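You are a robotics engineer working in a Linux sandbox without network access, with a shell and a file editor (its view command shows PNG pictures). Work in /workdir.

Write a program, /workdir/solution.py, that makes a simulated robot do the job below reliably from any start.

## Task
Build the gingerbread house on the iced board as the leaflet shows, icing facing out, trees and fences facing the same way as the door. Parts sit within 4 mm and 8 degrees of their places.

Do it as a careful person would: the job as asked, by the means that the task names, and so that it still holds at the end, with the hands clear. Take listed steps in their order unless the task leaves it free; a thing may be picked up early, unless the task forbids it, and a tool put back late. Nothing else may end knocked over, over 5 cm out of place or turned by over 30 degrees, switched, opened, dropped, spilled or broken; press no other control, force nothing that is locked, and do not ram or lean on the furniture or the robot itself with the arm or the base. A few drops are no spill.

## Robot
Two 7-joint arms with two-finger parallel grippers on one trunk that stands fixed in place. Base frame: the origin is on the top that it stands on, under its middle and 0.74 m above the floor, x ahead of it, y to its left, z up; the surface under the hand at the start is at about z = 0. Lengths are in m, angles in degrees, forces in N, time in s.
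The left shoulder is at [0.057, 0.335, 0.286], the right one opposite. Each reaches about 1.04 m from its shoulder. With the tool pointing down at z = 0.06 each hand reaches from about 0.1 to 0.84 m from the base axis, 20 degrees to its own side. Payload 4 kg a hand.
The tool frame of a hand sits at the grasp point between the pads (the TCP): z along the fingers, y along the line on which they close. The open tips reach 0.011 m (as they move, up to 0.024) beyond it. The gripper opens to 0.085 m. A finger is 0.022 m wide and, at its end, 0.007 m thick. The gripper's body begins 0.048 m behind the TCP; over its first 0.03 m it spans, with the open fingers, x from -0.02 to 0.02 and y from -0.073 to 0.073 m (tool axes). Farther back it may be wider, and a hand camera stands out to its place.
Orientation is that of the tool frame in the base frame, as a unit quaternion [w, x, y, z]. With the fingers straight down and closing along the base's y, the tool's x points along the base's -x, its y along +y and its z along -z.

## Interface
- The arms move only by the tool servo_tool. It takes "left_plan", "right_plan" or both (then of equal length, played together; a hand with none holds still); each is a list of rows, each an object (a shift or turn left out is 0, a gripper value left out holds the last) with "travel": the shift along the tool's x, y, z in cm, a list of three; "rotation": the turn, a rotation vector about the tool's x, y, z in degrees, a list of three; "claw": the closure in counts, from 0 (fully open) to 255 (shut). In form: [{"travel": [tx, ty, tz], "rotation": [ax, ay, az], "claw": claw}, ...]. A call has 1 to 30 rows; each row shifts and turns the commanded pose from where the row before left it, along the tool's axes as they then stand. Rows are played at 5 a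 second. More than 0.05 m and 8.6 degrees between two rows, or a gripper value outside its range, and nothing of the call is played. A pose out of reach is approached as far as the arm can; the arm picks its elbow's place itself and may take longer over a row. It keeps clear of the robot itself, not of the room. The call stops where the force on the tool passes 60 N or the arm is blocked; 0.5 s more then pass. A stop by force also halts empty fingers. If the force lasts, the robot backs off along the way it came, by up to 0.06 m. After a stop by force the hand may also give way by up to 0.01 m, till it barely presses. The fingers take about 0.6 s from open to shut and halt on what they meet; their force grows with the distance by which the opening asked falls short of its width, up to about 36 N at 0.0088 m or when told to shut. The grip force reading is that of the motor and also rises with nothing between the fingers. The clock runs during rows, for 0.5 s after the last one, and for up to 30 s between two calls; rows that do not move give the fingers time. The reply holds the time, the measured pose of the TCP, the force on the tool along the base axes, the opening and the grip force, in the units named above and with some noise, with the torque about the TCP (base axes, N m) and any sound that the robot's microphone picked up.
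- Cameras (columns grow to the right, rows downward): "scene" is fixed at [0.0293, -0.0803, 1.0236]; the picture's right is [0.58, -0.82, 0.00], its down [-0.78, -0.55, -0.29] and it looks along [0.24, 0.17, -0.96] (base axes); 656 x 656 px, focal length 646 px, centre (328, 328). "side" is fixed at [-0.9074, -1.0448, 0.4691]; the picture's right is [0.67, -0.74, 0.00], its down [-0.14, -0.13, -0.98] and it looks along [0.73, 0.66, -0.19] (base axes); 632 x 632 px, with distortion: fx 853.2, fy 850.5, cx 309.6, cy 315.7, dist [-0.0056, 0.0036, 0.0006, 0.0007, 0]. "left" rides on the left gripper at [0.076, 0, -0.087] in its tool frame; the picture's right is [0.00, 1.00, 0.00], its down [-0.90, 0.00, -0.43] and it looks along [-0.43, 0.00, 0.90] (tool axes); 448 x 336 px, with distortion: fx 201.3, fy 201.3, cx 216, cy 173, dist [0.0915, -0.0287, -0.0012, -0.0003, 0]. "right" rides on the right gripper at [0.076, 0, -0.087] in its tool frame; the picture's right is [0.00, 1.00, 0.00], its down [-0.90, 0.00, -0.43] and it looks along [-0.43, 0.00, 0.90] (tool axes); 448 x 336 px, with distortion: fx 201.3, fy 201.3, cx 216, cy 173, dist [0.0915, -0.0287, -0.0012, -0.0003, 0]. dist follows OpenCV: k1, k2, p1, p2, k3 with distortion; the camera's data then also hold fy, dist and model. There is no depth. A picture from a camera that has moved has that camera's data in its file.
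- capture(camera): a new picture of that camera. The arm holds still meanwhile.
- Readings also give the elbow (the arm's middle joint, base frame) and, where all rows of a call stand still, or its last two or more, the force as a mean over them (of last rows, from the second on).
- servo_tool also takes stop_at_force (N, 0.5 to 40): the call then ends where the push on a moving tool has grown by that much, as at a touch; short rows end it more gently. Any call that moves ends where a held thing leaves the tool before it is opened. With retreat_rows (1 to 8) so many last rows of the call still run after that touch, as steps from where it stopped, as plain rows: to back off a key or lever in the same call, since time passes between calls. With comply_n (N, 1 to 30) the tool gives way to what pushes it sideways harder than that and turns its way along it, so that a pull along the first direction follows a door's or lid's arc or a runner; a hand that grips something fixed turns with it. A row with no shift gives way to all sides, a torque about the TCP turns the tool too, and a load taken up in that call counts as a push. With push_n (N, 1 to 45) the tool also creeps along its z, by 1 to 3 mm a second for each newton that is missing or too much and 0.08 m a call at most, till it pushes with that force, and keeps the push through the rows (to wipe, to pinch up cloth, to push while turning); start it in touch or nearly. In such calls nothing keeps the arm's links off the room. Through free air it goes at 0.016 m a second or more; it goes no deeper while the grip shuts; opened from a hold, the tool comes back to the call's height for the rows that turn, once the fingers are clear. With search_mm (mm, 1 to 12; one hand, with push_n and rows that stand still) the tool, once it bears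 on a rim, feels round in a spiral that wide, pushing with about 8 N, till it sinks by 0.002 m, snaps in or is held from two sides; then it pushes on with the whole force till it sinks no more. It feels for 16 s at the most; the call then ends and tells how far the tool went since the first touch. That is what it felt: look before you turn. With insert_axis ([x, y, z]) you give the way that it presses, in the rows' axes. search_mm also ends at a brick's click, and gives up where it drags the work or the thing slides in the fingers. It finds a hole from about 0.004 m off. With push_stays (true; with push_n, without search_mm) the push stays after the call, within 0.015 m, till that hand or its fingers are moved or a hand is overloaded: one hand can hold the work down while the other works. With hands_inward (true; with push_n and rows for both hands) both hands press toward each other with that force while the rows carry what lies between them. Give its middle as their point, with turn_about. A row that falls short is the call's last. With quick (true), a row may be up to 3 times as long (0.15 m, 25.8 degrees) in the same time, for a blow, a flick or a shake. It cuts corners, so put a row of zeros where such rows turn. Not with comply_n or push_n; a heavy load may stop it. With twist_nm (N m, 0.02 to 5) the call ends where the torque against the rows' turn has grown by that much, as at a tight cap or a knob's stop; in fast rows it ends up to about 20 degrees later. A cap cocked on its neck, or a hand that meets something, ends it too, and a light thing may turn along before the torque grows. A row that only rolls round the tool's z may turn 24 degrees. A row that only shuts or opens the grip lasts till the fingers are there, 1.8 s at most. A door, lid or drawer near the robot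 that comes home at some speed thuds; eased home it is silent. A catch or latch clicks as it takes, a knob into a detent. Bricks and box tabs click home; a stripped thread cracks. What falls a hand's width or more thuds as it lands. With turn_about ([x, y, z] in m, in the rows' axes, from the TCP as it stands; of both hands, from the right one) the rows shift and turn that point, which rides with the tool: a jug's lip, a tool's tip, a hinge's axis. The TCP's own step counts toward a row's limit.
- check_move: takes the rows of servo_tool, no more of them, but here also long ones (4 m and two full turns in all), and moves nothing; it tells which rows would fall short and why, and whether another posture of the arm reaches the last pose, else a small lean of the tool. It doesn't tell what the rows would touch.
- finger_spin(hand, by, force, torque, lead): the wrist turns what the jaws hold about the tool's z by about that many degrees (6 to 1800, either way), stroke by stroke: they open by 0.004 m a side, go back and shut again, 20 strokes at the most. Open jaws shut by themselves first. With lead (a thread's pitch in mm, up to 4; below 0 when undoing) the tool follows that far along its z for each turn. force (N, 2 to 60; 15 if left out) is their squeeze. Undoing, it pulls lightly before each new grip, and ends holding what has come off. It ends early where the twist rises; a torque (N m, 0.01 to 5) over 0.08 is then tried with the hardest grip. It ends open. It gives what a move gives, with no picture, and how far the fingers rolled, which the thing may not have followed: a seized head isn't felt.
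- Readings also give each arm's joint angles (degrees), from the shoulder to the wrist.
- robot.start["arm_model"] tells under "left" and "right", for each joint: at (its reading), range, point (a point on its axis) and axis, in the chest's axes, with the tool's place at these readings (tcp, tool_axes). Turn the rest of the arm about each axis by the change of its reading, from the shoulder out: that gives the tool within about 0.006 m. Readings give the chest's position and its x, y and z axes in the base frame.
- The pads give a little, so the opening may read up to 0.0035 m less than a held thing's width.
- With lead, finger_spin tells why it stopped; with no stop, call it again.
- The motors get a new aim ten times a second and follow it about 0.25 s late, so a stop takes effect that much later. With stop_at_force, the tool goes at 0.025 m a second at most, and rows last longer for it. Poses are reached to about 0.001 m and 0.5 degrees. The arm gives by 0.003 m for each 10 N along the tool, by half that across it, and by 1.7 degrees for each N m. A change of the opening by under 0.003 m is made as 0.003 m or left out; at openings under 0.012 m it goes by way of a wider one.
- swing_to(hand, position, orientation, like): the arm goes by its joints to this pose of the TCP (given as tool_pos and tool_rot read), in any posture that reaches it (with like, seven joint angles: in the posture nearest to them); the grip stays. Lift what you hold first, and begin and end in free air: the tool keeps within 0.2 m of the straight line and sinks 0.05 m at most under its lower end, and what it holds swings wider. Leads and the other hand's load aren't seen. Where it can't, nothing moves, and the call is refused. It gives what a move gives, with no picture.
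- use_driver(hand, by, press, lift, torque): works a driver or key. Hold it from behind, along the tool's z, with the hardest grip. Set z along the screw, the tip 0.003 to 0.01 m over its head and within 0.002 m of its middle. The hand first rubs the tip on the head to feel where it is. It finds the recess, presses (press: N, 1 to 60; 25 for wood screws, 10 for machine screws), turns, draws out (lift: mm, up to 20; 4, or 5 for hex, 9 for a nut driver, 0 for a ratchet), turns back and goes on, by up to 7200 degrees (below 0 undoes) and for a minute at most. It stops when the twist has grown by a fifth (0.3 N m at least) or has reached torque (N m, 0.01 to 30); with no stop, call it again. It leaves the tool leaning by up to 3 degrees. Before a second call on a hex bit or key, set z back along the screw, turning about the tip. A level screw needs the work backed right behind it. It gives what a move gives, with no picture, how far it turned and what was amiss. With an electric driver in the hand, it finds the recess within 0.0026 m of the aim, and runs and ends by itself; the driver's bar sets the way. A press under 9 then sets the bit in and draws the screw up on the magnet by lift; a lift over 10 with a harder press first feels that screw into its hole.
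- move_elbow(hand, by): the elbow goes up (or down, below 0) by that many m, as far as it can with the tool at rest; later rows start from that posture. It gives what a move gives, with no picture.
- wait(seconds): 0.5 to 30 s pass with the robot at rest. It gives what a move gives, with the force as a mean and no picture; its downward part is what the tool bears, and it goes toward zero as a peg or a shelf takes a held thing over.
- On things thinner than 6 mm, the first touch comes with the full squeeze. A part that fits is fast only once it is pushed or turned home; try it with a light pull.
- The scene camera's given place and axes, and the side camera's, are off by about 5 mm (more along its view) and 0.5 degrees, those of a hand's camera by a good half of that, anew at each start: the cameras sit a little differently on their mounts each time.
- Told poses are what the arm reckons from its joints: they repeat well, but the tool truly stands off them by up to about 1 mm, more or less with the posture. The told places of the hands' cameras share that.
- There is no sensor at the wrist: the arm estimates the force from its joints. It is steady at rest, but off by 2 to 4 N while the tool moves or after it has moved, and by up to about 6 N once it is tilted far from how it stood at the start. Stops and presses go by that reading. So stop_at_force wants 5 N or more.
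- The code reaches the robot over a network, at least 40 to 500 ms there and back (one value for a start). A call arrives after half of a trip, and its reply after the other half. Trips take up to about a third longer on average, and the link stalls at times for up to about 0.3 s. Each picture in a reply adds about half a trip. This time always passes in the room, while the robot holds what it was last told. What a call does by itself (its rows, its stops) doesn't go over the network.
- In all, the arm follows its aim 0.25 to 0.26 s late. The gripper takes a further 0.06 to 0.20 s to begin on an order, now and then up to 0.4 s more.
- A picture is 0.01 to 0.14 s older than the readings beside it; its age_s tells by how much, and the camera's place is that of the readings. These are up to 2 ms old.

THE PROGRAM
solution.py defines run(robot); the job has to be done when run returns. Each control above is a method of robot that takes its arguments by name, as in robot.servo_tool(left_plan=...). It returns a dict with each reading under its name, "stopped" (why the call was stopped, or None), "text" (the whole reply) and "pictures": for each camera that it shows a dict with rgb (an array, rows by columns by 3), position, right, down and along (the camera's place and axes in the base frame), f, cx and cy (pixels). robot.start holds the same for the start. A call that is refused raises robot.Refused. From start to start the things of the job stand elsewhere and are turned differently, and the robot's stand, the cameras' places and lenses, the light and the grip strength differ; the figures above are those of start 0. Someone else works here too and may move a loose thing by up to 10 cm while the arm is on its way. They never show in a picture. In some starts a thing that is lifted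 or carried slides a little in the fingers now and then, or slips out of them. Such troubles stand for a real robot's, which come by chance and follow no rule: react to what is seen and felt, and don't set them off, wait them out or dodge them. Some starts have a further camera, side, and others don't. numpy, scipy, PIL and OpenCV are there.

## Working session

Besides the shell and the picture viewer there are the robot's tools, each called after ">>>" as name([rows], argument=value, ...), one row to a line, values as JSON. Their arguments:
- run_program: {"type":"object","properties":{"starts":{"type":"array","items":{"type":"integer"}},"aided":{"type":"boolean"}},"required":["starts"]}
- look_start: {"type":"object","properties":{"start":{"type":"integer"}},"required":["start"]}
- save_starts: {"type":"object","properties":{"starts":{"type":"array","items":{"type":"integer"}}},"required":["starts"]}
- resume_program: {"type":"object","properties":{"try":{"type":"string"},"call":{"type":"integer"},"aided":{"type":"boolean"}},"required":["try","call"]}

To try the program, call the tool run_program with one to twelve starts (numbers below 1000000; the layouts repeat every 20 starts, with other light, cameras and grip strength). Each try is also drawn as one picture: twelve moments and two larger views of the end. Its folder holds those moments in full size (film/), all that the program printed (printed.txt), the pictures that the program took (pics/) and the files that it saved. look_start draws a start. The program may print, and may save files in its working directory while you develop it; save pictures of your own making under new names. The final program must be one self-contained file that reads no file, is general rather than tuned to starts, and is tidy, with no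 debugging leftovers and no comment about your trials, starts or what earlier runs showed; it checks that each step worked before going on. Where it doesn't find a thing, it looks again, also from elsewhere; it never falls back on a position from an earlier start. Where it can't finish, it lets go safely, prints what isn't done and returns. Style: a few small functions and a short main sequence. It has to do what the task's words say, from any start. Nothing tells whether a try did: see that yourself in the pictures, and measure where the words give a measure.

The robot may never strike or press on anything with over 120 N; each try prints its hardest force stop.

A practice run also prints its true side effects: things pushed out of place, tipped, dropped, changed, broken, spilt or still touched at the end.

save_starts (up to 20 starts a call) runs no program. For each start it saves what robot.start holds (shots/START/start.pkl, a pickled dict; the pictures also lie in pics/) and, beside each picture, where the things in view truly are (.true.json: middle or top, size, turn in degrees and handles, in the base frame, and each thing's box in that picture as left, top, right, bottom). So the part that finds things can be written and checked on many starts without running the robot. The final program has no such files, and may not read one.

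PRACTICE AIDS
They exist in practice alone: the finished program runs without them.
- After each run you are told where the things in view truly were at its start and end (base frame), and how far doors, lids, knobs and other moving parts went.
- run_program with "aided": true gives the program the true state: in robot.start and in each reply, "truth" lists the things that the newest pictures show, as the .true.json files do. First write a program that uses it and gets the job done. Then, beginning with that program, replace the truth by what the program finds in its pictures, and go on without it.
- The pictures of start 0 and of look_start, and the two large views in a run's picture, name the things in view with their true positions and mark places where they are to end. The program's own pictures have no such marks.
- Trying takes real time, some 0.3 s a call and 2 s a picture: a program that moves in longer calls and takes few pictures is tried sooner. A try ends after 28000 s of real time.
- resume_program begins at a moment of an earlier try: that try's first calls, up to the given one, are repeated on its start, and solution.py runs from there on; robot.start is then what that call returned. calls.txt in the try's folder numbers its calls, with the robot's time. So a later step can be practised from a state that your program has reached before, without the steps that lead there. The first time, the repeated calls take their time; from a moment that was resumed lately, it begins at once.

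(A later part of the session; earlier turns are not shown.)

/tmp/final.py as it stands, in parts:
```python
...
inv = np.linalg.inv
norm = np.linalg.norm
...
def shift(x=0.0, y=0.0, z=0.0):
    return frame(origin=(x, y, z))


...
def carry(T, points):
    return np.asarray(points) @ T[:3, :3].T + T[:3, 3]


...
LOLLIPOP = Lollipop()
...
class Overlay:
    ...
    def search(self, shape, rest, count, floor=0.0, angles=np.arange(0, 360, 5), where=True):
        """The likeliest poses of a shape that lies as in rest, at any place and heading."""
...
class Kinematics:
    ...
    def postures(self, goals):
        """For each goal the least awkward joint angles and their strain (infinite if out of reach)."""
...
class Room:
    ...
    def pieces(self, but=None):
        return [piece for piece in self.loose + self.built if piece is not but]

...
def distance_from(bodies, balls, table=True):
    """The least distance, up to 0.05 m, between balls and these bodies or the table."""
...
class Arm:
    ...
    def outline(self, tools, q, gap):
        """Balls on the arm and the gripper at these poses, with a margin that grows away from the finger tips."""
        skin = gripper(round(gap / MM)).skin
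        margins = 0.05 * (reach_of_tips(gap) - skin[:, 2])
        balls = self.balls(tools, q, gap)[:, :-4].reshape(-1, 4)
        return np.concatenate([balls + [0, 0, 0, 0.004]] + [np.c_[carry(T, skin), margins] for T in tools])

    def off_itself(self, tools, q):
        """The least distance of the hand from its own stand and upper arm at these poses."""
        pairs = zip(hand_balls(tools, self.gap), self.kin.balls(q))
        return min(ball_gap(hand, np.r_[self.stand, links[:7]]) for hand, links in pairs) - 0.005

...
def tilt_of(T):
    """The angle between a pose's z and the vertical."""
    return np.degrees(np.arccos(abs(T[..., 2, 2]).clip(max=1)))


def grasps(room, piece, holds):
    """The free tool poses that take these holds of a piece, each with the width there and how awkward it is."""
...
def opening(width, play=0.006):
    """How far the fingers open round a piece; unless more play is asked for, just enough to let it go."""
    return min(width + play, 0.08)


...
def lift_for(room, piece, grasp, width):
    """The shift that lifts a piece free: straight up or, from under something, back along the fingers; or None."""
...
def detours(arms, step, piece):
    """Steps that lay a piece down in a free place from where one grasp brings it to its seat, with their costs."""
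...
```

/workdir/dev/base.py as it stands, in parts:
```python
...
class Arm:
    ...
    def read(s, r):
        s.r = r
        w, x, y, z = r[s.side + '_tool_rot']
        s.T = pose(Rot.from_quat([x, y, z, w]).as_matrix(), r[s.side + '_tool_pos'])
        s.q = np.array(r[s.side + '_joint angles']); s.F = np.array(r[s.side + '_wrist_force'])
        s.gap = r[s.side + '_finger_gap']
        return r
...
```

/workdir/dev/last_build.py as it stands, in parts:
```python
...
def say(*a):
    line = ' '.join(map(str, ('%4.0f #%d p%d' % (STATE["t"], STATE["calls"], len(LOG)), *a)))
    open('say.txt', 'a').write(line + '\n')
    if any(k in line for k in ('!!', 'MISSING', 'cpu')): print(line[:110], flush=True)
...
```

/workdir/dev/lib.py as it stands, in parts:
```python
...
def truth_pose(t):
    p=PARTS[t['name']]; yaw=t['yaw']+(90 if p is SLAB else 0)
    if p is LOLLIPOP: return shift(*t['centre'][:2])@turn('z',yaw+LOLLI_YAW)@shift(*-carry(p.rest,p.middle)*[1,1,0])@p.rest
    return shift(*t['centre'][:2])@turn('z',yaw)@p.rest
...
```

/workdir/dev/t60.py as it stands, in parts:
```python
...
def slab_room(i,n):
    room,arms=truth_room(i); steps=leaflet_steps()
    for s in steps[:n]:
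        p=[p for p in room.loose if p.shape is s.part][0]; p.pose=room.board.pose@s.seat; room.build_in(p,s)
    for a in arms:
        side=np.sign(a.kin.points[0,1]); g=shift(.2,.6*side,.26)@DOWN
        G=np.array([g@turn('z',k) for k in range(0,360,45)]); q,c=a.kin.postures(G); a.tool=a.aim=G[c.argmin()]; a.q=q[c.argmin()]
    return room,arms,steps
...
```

View /workdir/v/a.png

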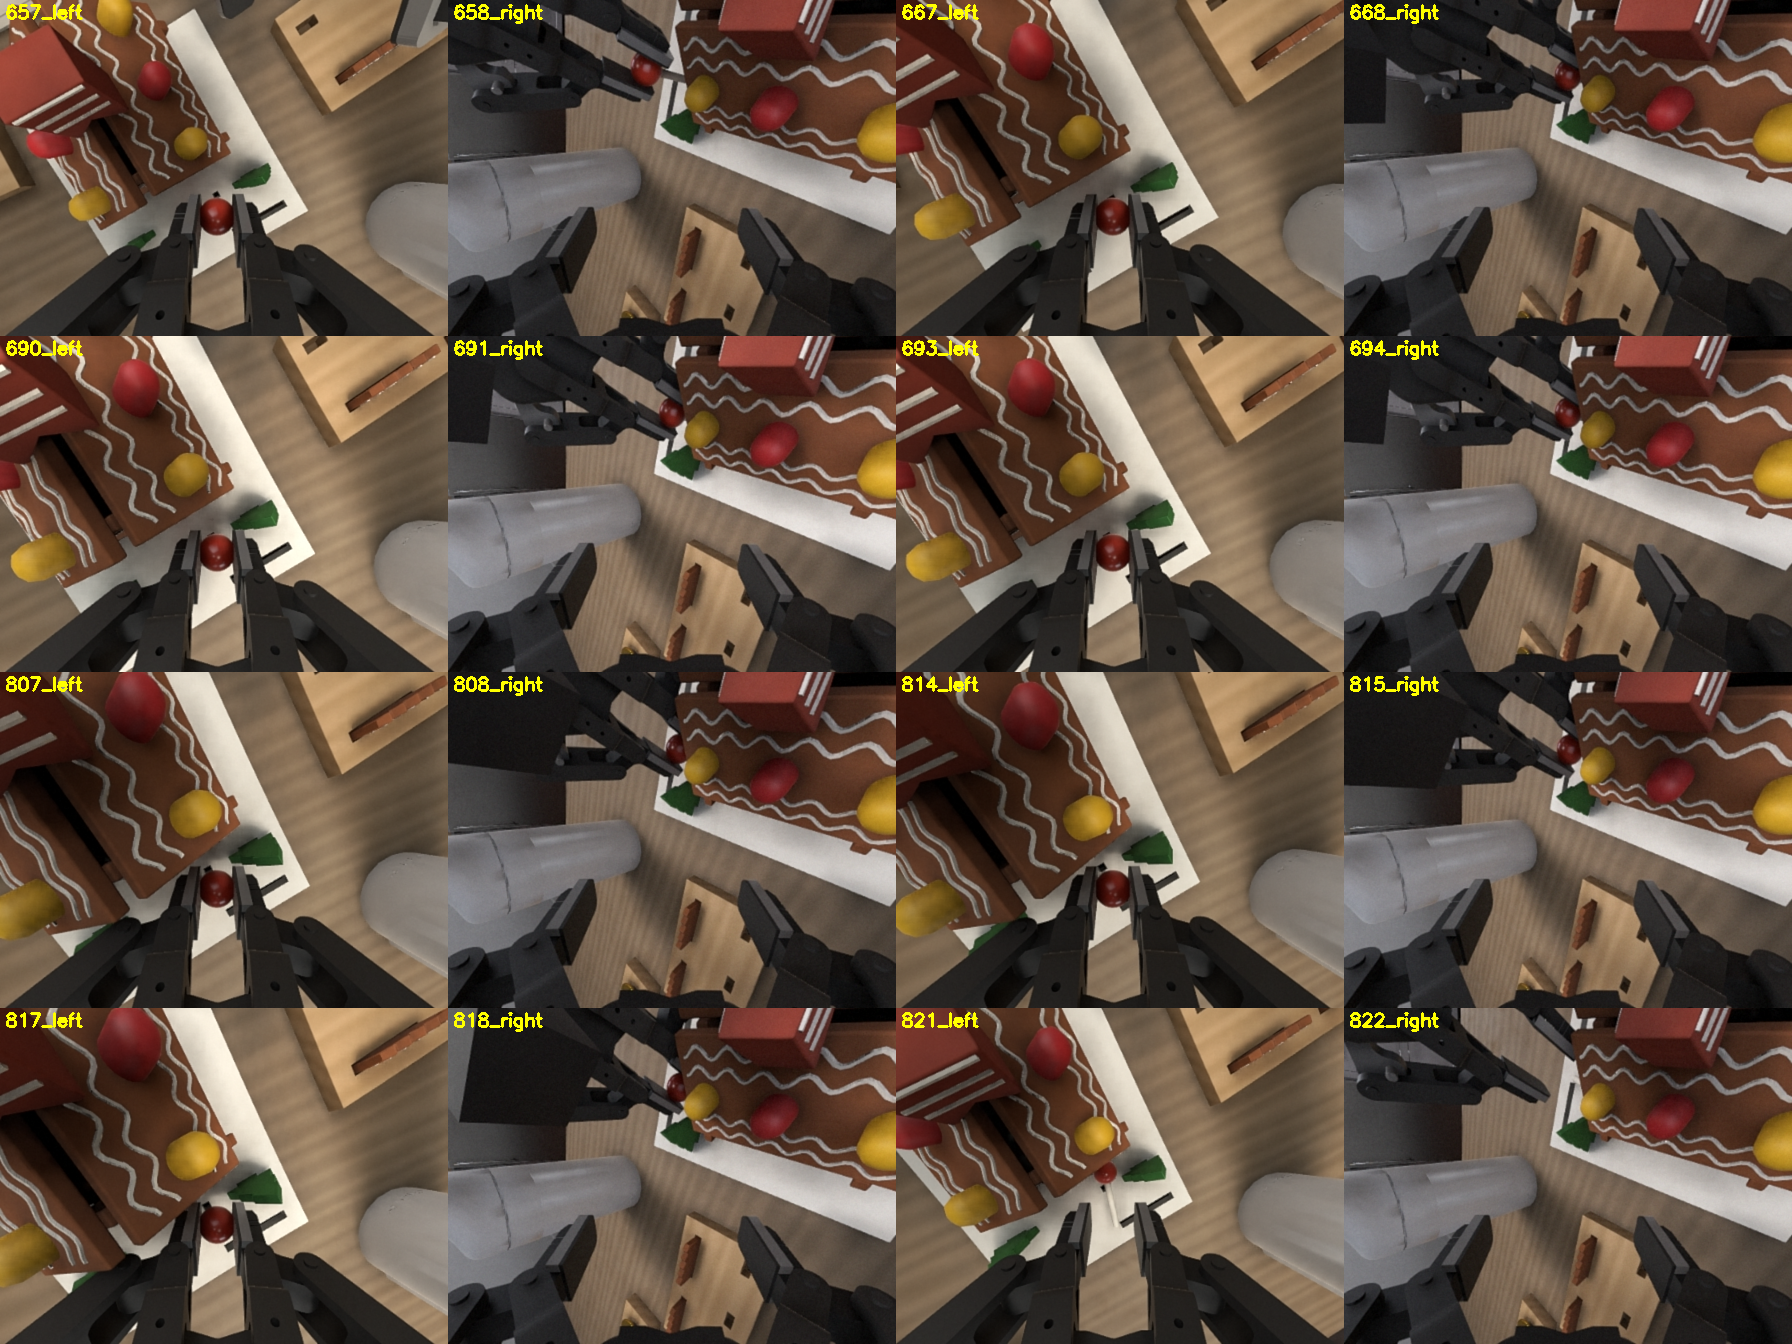

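```bash
cd /workdir/dev; cat > ls3.py <<'E'
import re,glob,numpy as np
from scipy.spatial.transform import Rotation as R
rows=[]
for f in sorted(glob.glob('/workdir/runs/0[3-9]*/say.txt')):
    L=open(f).read().split('\n'); step=''
    for i,l in enumerate(L):
        if ' STEP ' in l: step=l.split('STEP ')[1]
        if step!='lollipop': continue
        m=re.search(r'plan (\w+) cost [\d.]+ tilt (\d+) \[(.*?)\] ypr \[(.*?)\]',l)
        if m: t=np.array(m.group(3).split(),float); Rm=R.from_euler('ZYX',np.array(m.group(4).split(),float),degrees=True).as_matrix()
        if '[entry]' in l:
            ball=t+57*Rm[:,2]; s=ball-[76,0,-87]; s/=np.linalg.norm(s); ang=np.degrees(np.arccos(-s@Rm[:,2])); side=np.sign(np.cross(s,-Rm[:,2])[1])
            miss=0; out=''
            for k in L[i+1:]:
                miss+='MISSED' in k
                if 'TROUBLE' in k: out=k.split('TROUBLE')[1][:40]; break
                if 'PLACED' in k: out=' '.join(k.split('lollipop')[1].split()[:4]); break
            rows.append((round(ang*side),f.split('/')[-2],miss,out))
import collections
D=collections.defaultdict(list)
for a,r,m,o in rows: D[a].append('%d:%s'%(m,o.split(' ')[2] if 'mm' in o else o))
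for a in sorted(D): print(a,len(D[a]),' '.join(D[a]))
E
python ls3.py
cat > t65.py <<'E'
exec(open('t60.py').read().split('\nif __name__')[0])
room,arms,steps=slab_room(1,9); lol=[p for p in room.loose if p.shape is LOLLIPOP][0]
lol.pose=shift(z=.018)@truth_pose(dict(name='red lollipop',centre=[.181,-.166,.026],yaw=75))
B=inv(room.board.pose); print('ball',carry(B@lol.pose,LOLLIPOP.ball)*1000,'tip',(B@lol.pose)[:3,3]*1000)
for G,w,c in grasps(room,lol,LOLLIPOP.holds+LOLLIPOP.makeshifts):
    out=[]
    for arm in arms:
        q,s=arm.kin.postures(G[None])
        if not np.isfinite(s[0]): out.append('unreach'); continue
        balls=arm.outline([G],q,opening(w,.007))
        out.append('%.1f/%.1f/%.1f'%(1000*distance_from(room.pieces(lol),balls,False),1000*distance_from([room.board],balls),1000*min(distance_from(room.fixed,balls),arm.off_itself([G],q))))
    print('%.0f'%(w*1000),'tilt %.0f'%tilt_of(G),(B@G)[:3,3]*1000,(B@G)[:3,2].round(2),out,lift_for(room,lol,G,w) is not None)
t=time.time(); print([c for c,_ in islice(detours(arms,steps[9],lol),2)],time.time()-t)
E
timeout 500 python t65.py
```

```text
-36 1 0:0.0
-17 1 1:0.4
-10 1 1:0.2
-2 1 0:0.5
14 1 0:0.6
21 3 0:0.7 2:3.8 0:0.2
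53 2 0:0.5 1:0.6
67 1 0:2.3
68 3 0:0.4 0:1.1 0:4.1
76 3 0:0.3 0:3.6 0:0.0
82 3 0:2.1 0:0.3 6:0.6
90 7 0:1.0 0:3.6 0:4.8 0:4.6 0:0.6 0:0.5 0:0.3
97 22 0:0.8 0:0.6 0:1.1 0:1.7 0:3.0 0:0.5 0:3.1 1:0.8 0:1.5 0:1.3 0:0.5 0:3.7 1:0.7 0:0.4 5:0.8 0:0.5 0:4.6 1:0.3 0:3.8 0: the lollipop is not to be seen where it 1:0.6 0:0.8
ball [ 32.66 -37.03  11.  ] tip [ 16.16 -91.01   3.07]
6 tilt 35 [ 22.31 -70.89  27.4 ] [ 0.17  0.55 -0.82] ['5.5/1.7/-81.6', 'unreach'] True
6 tilt 20 [ 23.18 -68.03  27.74] [ 0.1   0.33 -0.94] ['4.0/1.7/19.7', 'unreach'] True
6 tilt 10 [ 23.82 -65.95  26.97] [ 0.05  0.17 -0.98] ['3.2/1.7/19.7', 'unreach'] True
6 tilt 35 [ 22.31 -70.89  27.4 ] [ 0.17  0.55 -0.82] ['5.5/1.7/-81.6', 'unreach'] True
6 tilt 20 [ 23.18 -68.03  27.74] [ 0.1   0.33 -0.94] ['4.0/1.7/19.7', 'unreach'] True
6 tilt 10 [ 23.82 -65.95  26.97] [ 0.05  0.17 -0.98] ['3.2/1.7/19.7', 'unreach'] True
6 tilt 35 [ 19.09 -81.41  27.4 ] [ 0.17  0.55 -0.82] ['13.3/1.7/-78.3', 'unreach'] True
6 tilt 20 [ 19.96 -78.55  27.74] [ 0.1   0.33 -0.94] ['12.8/1.7/19.7', 'unreach'] True
6 tilt 10 [ 20.6  -76.47  26.97] [ 0.05  0.17 -0.98] ['13.2/1.7/19.7', 'unreach'] True
6 tilt 0 [ 21.26 -74.32  25.42] [ 0.  0. -1.] ['0.6/1.6/19.6', 'unreach'] True
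6 tilt 35 [ 19.09 -81.41  27.4 ] [ 0.17  0.55 -0.82] ['13.3/1.7/-78.3', 'unreach'] True
6 tilt 20 [ 19.96 -78.55  27.74] [ 0.1   0.33 -0.94] ['12.8/1.7/19.7', 'unreach'] True
6 tilt 10 [ 20.6  -76.47  26.97] [ 0.05  0.17 -0.98] ['13.2/1.7/19.7', 'unreach'] True
6 tilt 0 [ 21.26 -74.32  25.42] [ 0.  0. -1.] ['0.6/1.6/19.6', 'unreach'] True
6 tilt 35 [ 15.87 -91.93  27.4 ] [ 0.17  0.55 -0.82] ['23.5/1.7/-74.2', 'unreach'] True
6 tilt 20 [ 16.75 -89.07  27.74] [ 0.1   0.33 -0.94] ['23.4/1.7/19.7', 'unreach'] True
6 tilt 10 [ 17.38 -86.99  26.97] [ 0.05  0.17 -0.98] ['24.1/1.7/19.7', 'unreach'] True
6 tilt 0 [ 18.04 -84.84  25.42] [ 0.  0. -1.] ['11.3/1.6/19.6', 'unreach'] True
6 tilt 10 [ 18.7  -82.7   26.97] [-0.05 -0.17 -0.98] ['-4.0/1.7/19.7', 'unreach'] True
6 tilt 35 [ 15.87 -91.93  27.4 ] [ 0.17  0.55 -0.82] ['23.5/1.7/-74.2', 'unreach'] True
6 tilt 20 [ 16.75 -89.07  27.74] [ 0.1   0.33 -0.94] ['23.4/1.7/19.7', 'unreach'] True
6 tilt 10 [ 17.38 -86.99  26.97] [ 0.05  0.17 -0.98] ['20.2/1.7/19.7', 'unreach'] True
6 tilt 0 [ 18.04 -84.84  25.42] [ 0.  0. -1.] ['3.7/1.6/19.6', 'unreach'] True
6 tilt 10 [ 18.7  -82.7   26.97] [-0.05 -0.17 -0.98] ['-4.0/1.7/19.7', 'unreach'] True
[np.float64(11.181942957426896), np.float64(12.500360838764337)] 30.868736505508423
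```

```bash
cd /workdir/dev; wc -l p?_*.py ../solution.py; cmp ../solution.py final_v5.py && echo same; cat p6_work.py
```

```text
   358 p1_geom.py
   351 p2_see.py
   440 p3_arm.py
   254 p4_site.py
   248 p5_plan.py
   328 p6_work.py
  1930 ../solution.py
  3909 total
same


# ---------------------------------------------------------------- the work

SEARCH = [(0, 0), (0, 0), (0, 1.1), (0, -1.1), (1, 0), (-1, 0), (1, 1.5), (-1, -1.5), (-1, 1.5), (1, -1.5)]
STICK_SEARCH = [(0.75 * k ** 0.5 * np.cos(2.4 * k), 0.4 * k ** 0.5 * np.sin(2.4 * k)) for k in range(32)]


def choose(site, step):
    """The loose piece that suits a step, after a close look at it."""
    seat = (site.room.board.pose @ step.seat)[:3, 3]
    for piece in sorted((p for p in site.room.loose if p.shape is step.part), key=lambda p: norm(p.middle - seat)):
        if not piece.shape.flat:
            site.refit(piece, site.close_view(piece.middle, 0.24, 0, 12), 0.5)
            return piece
        if site.shows_door(piece) == step.door:
            return piece
    raise Trouble(f"no {step.name} is to be found")


def reach_for(site, step, piece):
    """Bring a hand over a piece in a way that suits the step, and tell that way."""
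    for plan in islice(plans(site.arms, step, piece), 20):
        say("  plan", plan.arm.side, "cost %.1f" % plan.cost, "tilt %.0f" % tilt_of(piece.pose @ inv(plan.held)), show(plan.held), plan.q_pick.round(), plan.q_entry.round())  # DEV
        plan.arm.clear_the_way()
        plan.arm.fingers(plan.gap)
        if plan.arm.travel(plan.above @ piece.pose @ inv(plan.held), plan.q_pick):
            return plan
    raise Trouble(f"no hand can take the {piece.shape.name}")


def feel_ground(plan, piece):
    """Correct a lying slab's height by touching down beside it, as finger tips that rub on the ground shut with a jerk."""
    arm = plan.arm
    arm.fingers(plan.width + 5 * MM)
    if arm.glide(shift(z=-10 * MM) @ arm.aim, step=MM, stop_at_force=6):
        say("  FELT %.1f" % ((arm.hand().bottom - piece.bottom) / MM), "piece z %.1f" % (piece.bottom / MM), show(arm.tool))  # DEV
        piece.pose = shift(z=arm.hand().bottom - piece.bottom) @ piece.pose
    arm.move(piece.pose @ inv(plan.held))
    state(arm, "felt")  # DEV


def take(site, step, piece):
    """Pick a piece up in a way that suits the step, and tell that way."""
    plan = reach_for(site, step, piece)
    arm, above = plan.arm, plan.above
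    site.refit(piece, arm.look(), [0, 1, 0, 0, 0, 1] if piece.shape.flat else 0.8)
    grasp = piece.pose @ inv(plan.held)
    if arm.glide(above @ grasp, grasp, stop_at_force=9):
        site.room.bumps.append(grasp)
        raise Trouble(f"the fingers met something beside the {piece.shape.name}")
    state(arm, "around")  # DEV
    if piece.shape is SLAB and plan.width > 0.03 and tilt_of(piece.pose) < 5:
        feel_ground(plan, piece)
    if piece.shape is LOLLIPOP:
        arm.fingers(plan.width - (9 if plan.width < 0.03 else 3) * MM)
    else:
        arm.pinch(plan.width)
    state(arm, "shut")  # DEV
    if not arm.holding() or abs(arm.gap - plan.width) > 2 * MM:
        raise Trouble(f"the fingers missed the {piece.shape.name}")
    arm.load, arm.source = Body(piece.shape, plan.held), (piece.pose, plan.q_pick)
    site.room.loose.remove(piece)
    arm.move(above @ arm.aim, step=0.008)
    state(arm, "lifted")  # DEV
    return plan


def let_go(arm):
    """Open the fingers a little, and for the lollipop as much more as there is room for; then draw them back."""
    piece, arm.load = Body(arm.load.shape, arm.tool @ arm.load.pose), None
    wider = [arm.gap + mm * MM for mm in (12, 10, 8) if piece.shape is LOLLIPOP]
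    wider = [gap for gap in wider if distance_from(arm.room.bodies(), arm.outline([arm.tool], arm.q[None], gap)) > 0.4 * MM]
    arm.room.loose.append(piece)
    arm.fingers(max([opening(arm.gap), *wider]))
    state(arm, "open")  # DEV
    depth = reach_of_tips(arm.gap) - carry(inv(arm.tool) @ piece.pose, piece.shape.skin)[:, 2].min()
    arm.move(arm.aim @ shift(z=-min(depth + 0.012, 0.06)), step=0.002 if piece.shape is LOLLIPOP else 0.012)
    return piece


def lay_down(arm, pose, q):
    """Set the load down at a pose away from the board; q: about the joint angles over it."""
    goal = pose @ inv(arm.load.pose)
    above = shift(z=0.04) @ goal
    if not arm.travel(above, arm.kin.solve(above[None], [q])[0][0]):
        raise Trouble(f"there is no way to lay the {arm.load.shape.name} down")
    arm.glide(shift(z=0.5 * MM) @ goal, stop_at_force=6)
    let_go(arm)


def tool_for(plan, offset):
    """The tool pose that has the load at this offset from its seat."""
    return plan.arm.room.board.pose @ plan.seat @ offset @ inv(plan.arm.load.pose)


def watch(plan):
    """Bring the other hand to where it best sees the load go in."""
    watcher = plan.arm.other
    watcher.fingers(OPEN)
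    for tool, q in lookouts(plan, plan.arm.load):
        if watcher.travel(tool, q):
            say("  watch", (tool @ LENS)[:3, 3] - plan.arm.tool[:3, 3], q.round())  # DEV
            return
    say("  watch doubt 9.99")  # DEV


def check_load(site, plan):
    """Measure how the load sits in the hand; tells how high its foot's higher end is over the seat."""
    arm, load = plan.arm, plan.arm.load
    if not arm.holding():
        raise Trouble(f"the {load.shape.name} has slipped out")
    if load.shape.flat:
        load.pose = plan.held @ motion(twist_of(inv(plan.held) @ load.pose) * [1, 0, 1, 0, 1, 0])
    pose = site.regard(arm, Body(load.shape, arm.tool @ load.pose), play_in_hand(load))
    load.pose, offset = inv(arm.tool) @ pose, inv(site.room.board.pose @ plan.seat) @ pose
    say("    at", show(offset), "F", arm.reply[arm.side + "_wrist_force"], "grip", arm.grip)  # DEV
    return carry(offset, load.shape.skin[load.shape.skin[:, 2] < MM])[:, 2].max()


def seat_load(site, plan, aside):
    """One go at bringing the load from just over its seat right down into it; tells whether it got there."""
    arm, sunk = plan.arm, plan.arm.load.shape.sunk
    poised, *dip = [tool_for(plan, aside @ T) for T in plan.way.dip]
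    arm.settle(poised)
    state(arm, "poised")  # DEV
    ahead = shift(*(arm.aim - poised)[:3, 3])
    arm.glide(*[ahead @ T for T in dip], step=0.002, stop_at_force=7)
    state(arm, "in")  # DEV
    if sunk and check_load(site, plan) > sunk - 1.8 * MM:
        return False
    for _ in range(2):
        offset = inv(site.room.board.pose @ plan.seat) @ arm.tool @ arm.load.pose
        level = motion(twist_of(offset) * [0, 0, 0, 0, -arm.load.shape.flat, 0])
        goal = tool_for(plan, shift(z=0.2 * MM - offset[2, 3]) @ offset @ level)
        arm.glide(goal @ inv(arm.tool) @ arm.aim, step=0.003, stop_at_force=7)
        state(arm, "seated")  # DEV
        if check_load(site, plan) < (2.2 if sunk else 3.2) * MM:
            return True
    return False


def put(site, plan):
    """Carry the load to its seat, watched by the other hand, and leave it there; tells how it then stands."""
    arm, part = plan.arm, plan.arm.load.shape
    if not arm.travel(tool_for(plan, plan.way.approach[0]), plan.q_entry):
        raise Trouble(f"there is no way for the {part.name}")
    state(arm, "entry")  # DEV
    watch(plan)
    check_load(site, plan)
    arm.move(*[tool_for(plan, T) for T in plan.way.approach], stop_at_force=9)
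    for x, y in STICK_SEARCH if part is LOLLIPOP else SEARCH:
        check_load(site, plan)
        if seat_load(site, plan, shift(x * MM, y * MM)):
            piece = let_go(arm)
            piece.pose = site.regard(arm, piece, spread(2, 3))
            return piece
        say("  MISSED")  # DEV
        height = (inv(site.room.board.pose @ plan.seat) @ arm.tool @ arm.load.pose)[2, 3]
        arm.move(shift(z=part.sunk + 0.009 - height) @ arm.aim, tool_for(plan, plan.way.approach[-1]), step=0.006)
    raise Trouble(f"the {part.name} does not go into its place")


def sits(site, step, piece, strictly=True):
    """Whether a piece stands in the seat of a step: strictly, with a margin for errors of measurement."""
    seats = [site.room.board.pose @ step.seat @ turn("z", a) for a in step.turns]
    offset = min((inv(seat) @ piece.pose for seat in seats), key=lambda T: apart(np.eye(4), T)[1])
    distance = norm(carry(offset, step.part.middle) - step.part.middle)
    angle = apart(np.eye(4), offset)[1]
    if step.part is LOLLIPOP:
        angle = np.degrees(norm(carry(offset, LOLLIPOP.ball)[:2]) / LOLLIPOP.ball[2])
    say("  PLACED", step.name, "%.1f mm %.1f deg" % (distance / MM, angle), show(offset))  # DEV
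    if strictly:
        return distance < 3.2 * MM and angle < (2.5 if step.part is LOLLIPOP else 6)
    return distance < 4 * MM and angle < 8


def can_take(site, step, piece):
    return next(plans(site.arms, step, piece), None) is not None


def lay_aside(site, step, piece):
    """Lay a piece down where a hand can take it as the step needs it."""
    _, aside = min(islice(detours(site.arms, step, piece), 5), key=lambda found: found[0], default=(0, None))
    if not aside:
        raise Trouble(f"no hand can take the {step.part.name}")
    plan = take(site, aside, piece)
    lay_down(plan.arm, site.room.board.pose @ aside.seat, plan.q_entry)


def set_in_place(site, step, piece):
    """Bring a piece to its seat, and set it anew while it does not sit well and can be taken again."""
    for _ in range(3):
        piece = put(site, take(site, step, piece))
        if sits(site, step, piece) or not can_take(site, step, piece):
            break
    return piece


def carry_out(site, step, piece=None):
    """Do a step with this piece, or with one that suits it unless that is in its seat already."""
    if piece is None:
        piece = choose(site, step)
        if sits(site, step, piece, strictly=False):
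            return site.room.build_in(piece, step)
        if not can_take(site, step, piece):
            lay_aside(site, step, piece)
            piece = choose(site, step)
    piece = set_in_place(site, step, piece)
    if not sits(site, step, piece, strictly=False):
        raise Trouble(f"the {step.name} does not stay in its place")
    site.room.build_in(piece, step)


def clear_hands(site):
    """Put back what a hand still holds, and take both hands out of the way."""
    for arm in sorted(site.arms, key=lambda arm: arm.load is not None):
        if arm.load and arm.holding():
            arm.glide(shift(z=0.03) @ arm.aim, step=0.01)
            lay_down(arm, *arm.source)
        elif arm.load or arm.gap < 0.07:
            arm.load = None
            arm.fingers(opening(arm.gap))
            arm.glide(shift(z=0.05) @ arm.aim, step=0.012)
        arm.park()


def straighten(site, piece):
    """Set a leaning piece upright by closing the fingers loosely round it."""
    piece.pose = site.room.board.pose @ piece.step.seat
    plan = reach_for(site, piece.step, piece)
    arm, above = plan.arm, plan.arm.aim
    arm.fingers(0.04)
    site.true_up([arm.look()], site.room.pieces())
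    arm.move(piece.pose @ inv(plan.held), stop_at_force=6)
    for gap in (0.02, 0.013, plan.width + 1.3 * MM, 0.03):
        arm.fingers(gap)
        state(arm, "straighten")  # DEV
    arm.move(above)


def leans(piece):
    return piece.shape.flat and piece.shape is not WALL and np.radians(tilt_of(piece.pose)) * piece.shape.middle[2] > 2 * MM


def put_right(site, steps):
    """Look over what these steps have built: straighten what leans, and set anew what has left its place."""
    room = site.room
    for _ in range(3):
        for step in steps:
            if not any(piece.step is step for piece in room.built):
                carry_out(site, step)
        unseen = site.look_over()
        amiss = [p for p in room.built if leans(p) or not (p.shape.flat or sits(site, p.step, p))]
        amiss = [p for p in amiss if p not in unseen and can_take(site, p.step, p)]
        if not unseen + amiss:
            return
        say("  AMISS", [p.step.name for p in unseen], [p.step.name for p in amiss])  # DEV
        for piece in amiss:
            if piece.shape.flat:
                straighten(site, piece)
            else:
                room.built.remove(piece)
                room.loose.append(piece)
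                carry_out(site, piece.step, piece)
        for piece in unseen:
            find_again(site, piece)


def find_again(site, piece):
    """If a piece that is not seen in its place turns up elsewhere, bring it back."""
    room = site.room
    others = sum(other.shape is piece.shape for other in room.loose)
    room.built.remove(piece)
    site.survey(0.0)
    strays = [other for other in room.loose if other.shape is piece.shape and not overlap(other, piece)]
    if len(strays) > others:
        carry_out(site, piece.step)
    else:
        room.loose = [other for other in room.loose if not overlap(other, piece)]
        room.built.append(piece)


def attempt(site, name, action, *arguments):
    """Do something, looking round anew after each trouble; tells whether it is done."""
    for offset in (0.0, 0.03, -0.03, 0.015, -0.015, 0.045):
        try:
            if not site.surveyed:
                site.first_survey(offset)
            elif not site.up_to_date:
                clear_hands(site)
                site.survey(offset)
            site.up_to_date = True
            action(site, *arguments)
            return True
        except (Trouble, site.robot.Refused) as trouble:
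            print(f"{name}: {trouble}")
            say("TROUBLE", trouble)  # DEV
            site.up_to_date = False
    return False


def build(site, steps):
    for done, step in enumerate(steps):
        say("STEP", step.name)  # DEV
        save_state(site)  # DEV
        if step.name == "left roof slab":
            attempt(site, "gables", put_right, steps[:done])
        if not attempt(site, step.name, carry_out, step):
            return
        say("  TRUE", audit(site))  # DEV
    attempt(site, "house", put_right, steps)


def run(robot):
    robot = wrap(robot)  # DEV
    site, steps = Site(robot), leaflet_steps()
    begin(site, steps)  # DEV
    try:
        build(site, steps)
        clear_hands(site)
    except (Trouble, robot.Refused) as trouble:
        print(trouble)
    finally:  # DEV
        dump(site)  # DEV
    done = [piece.step for piece in site.room.built if sits(site, piece.step, piece, strictly=False)]
    undone = [step.name for step in steps if step not in done]
    print("Not done: " + ", ".join(undone) if undone else "The house is built.")
```

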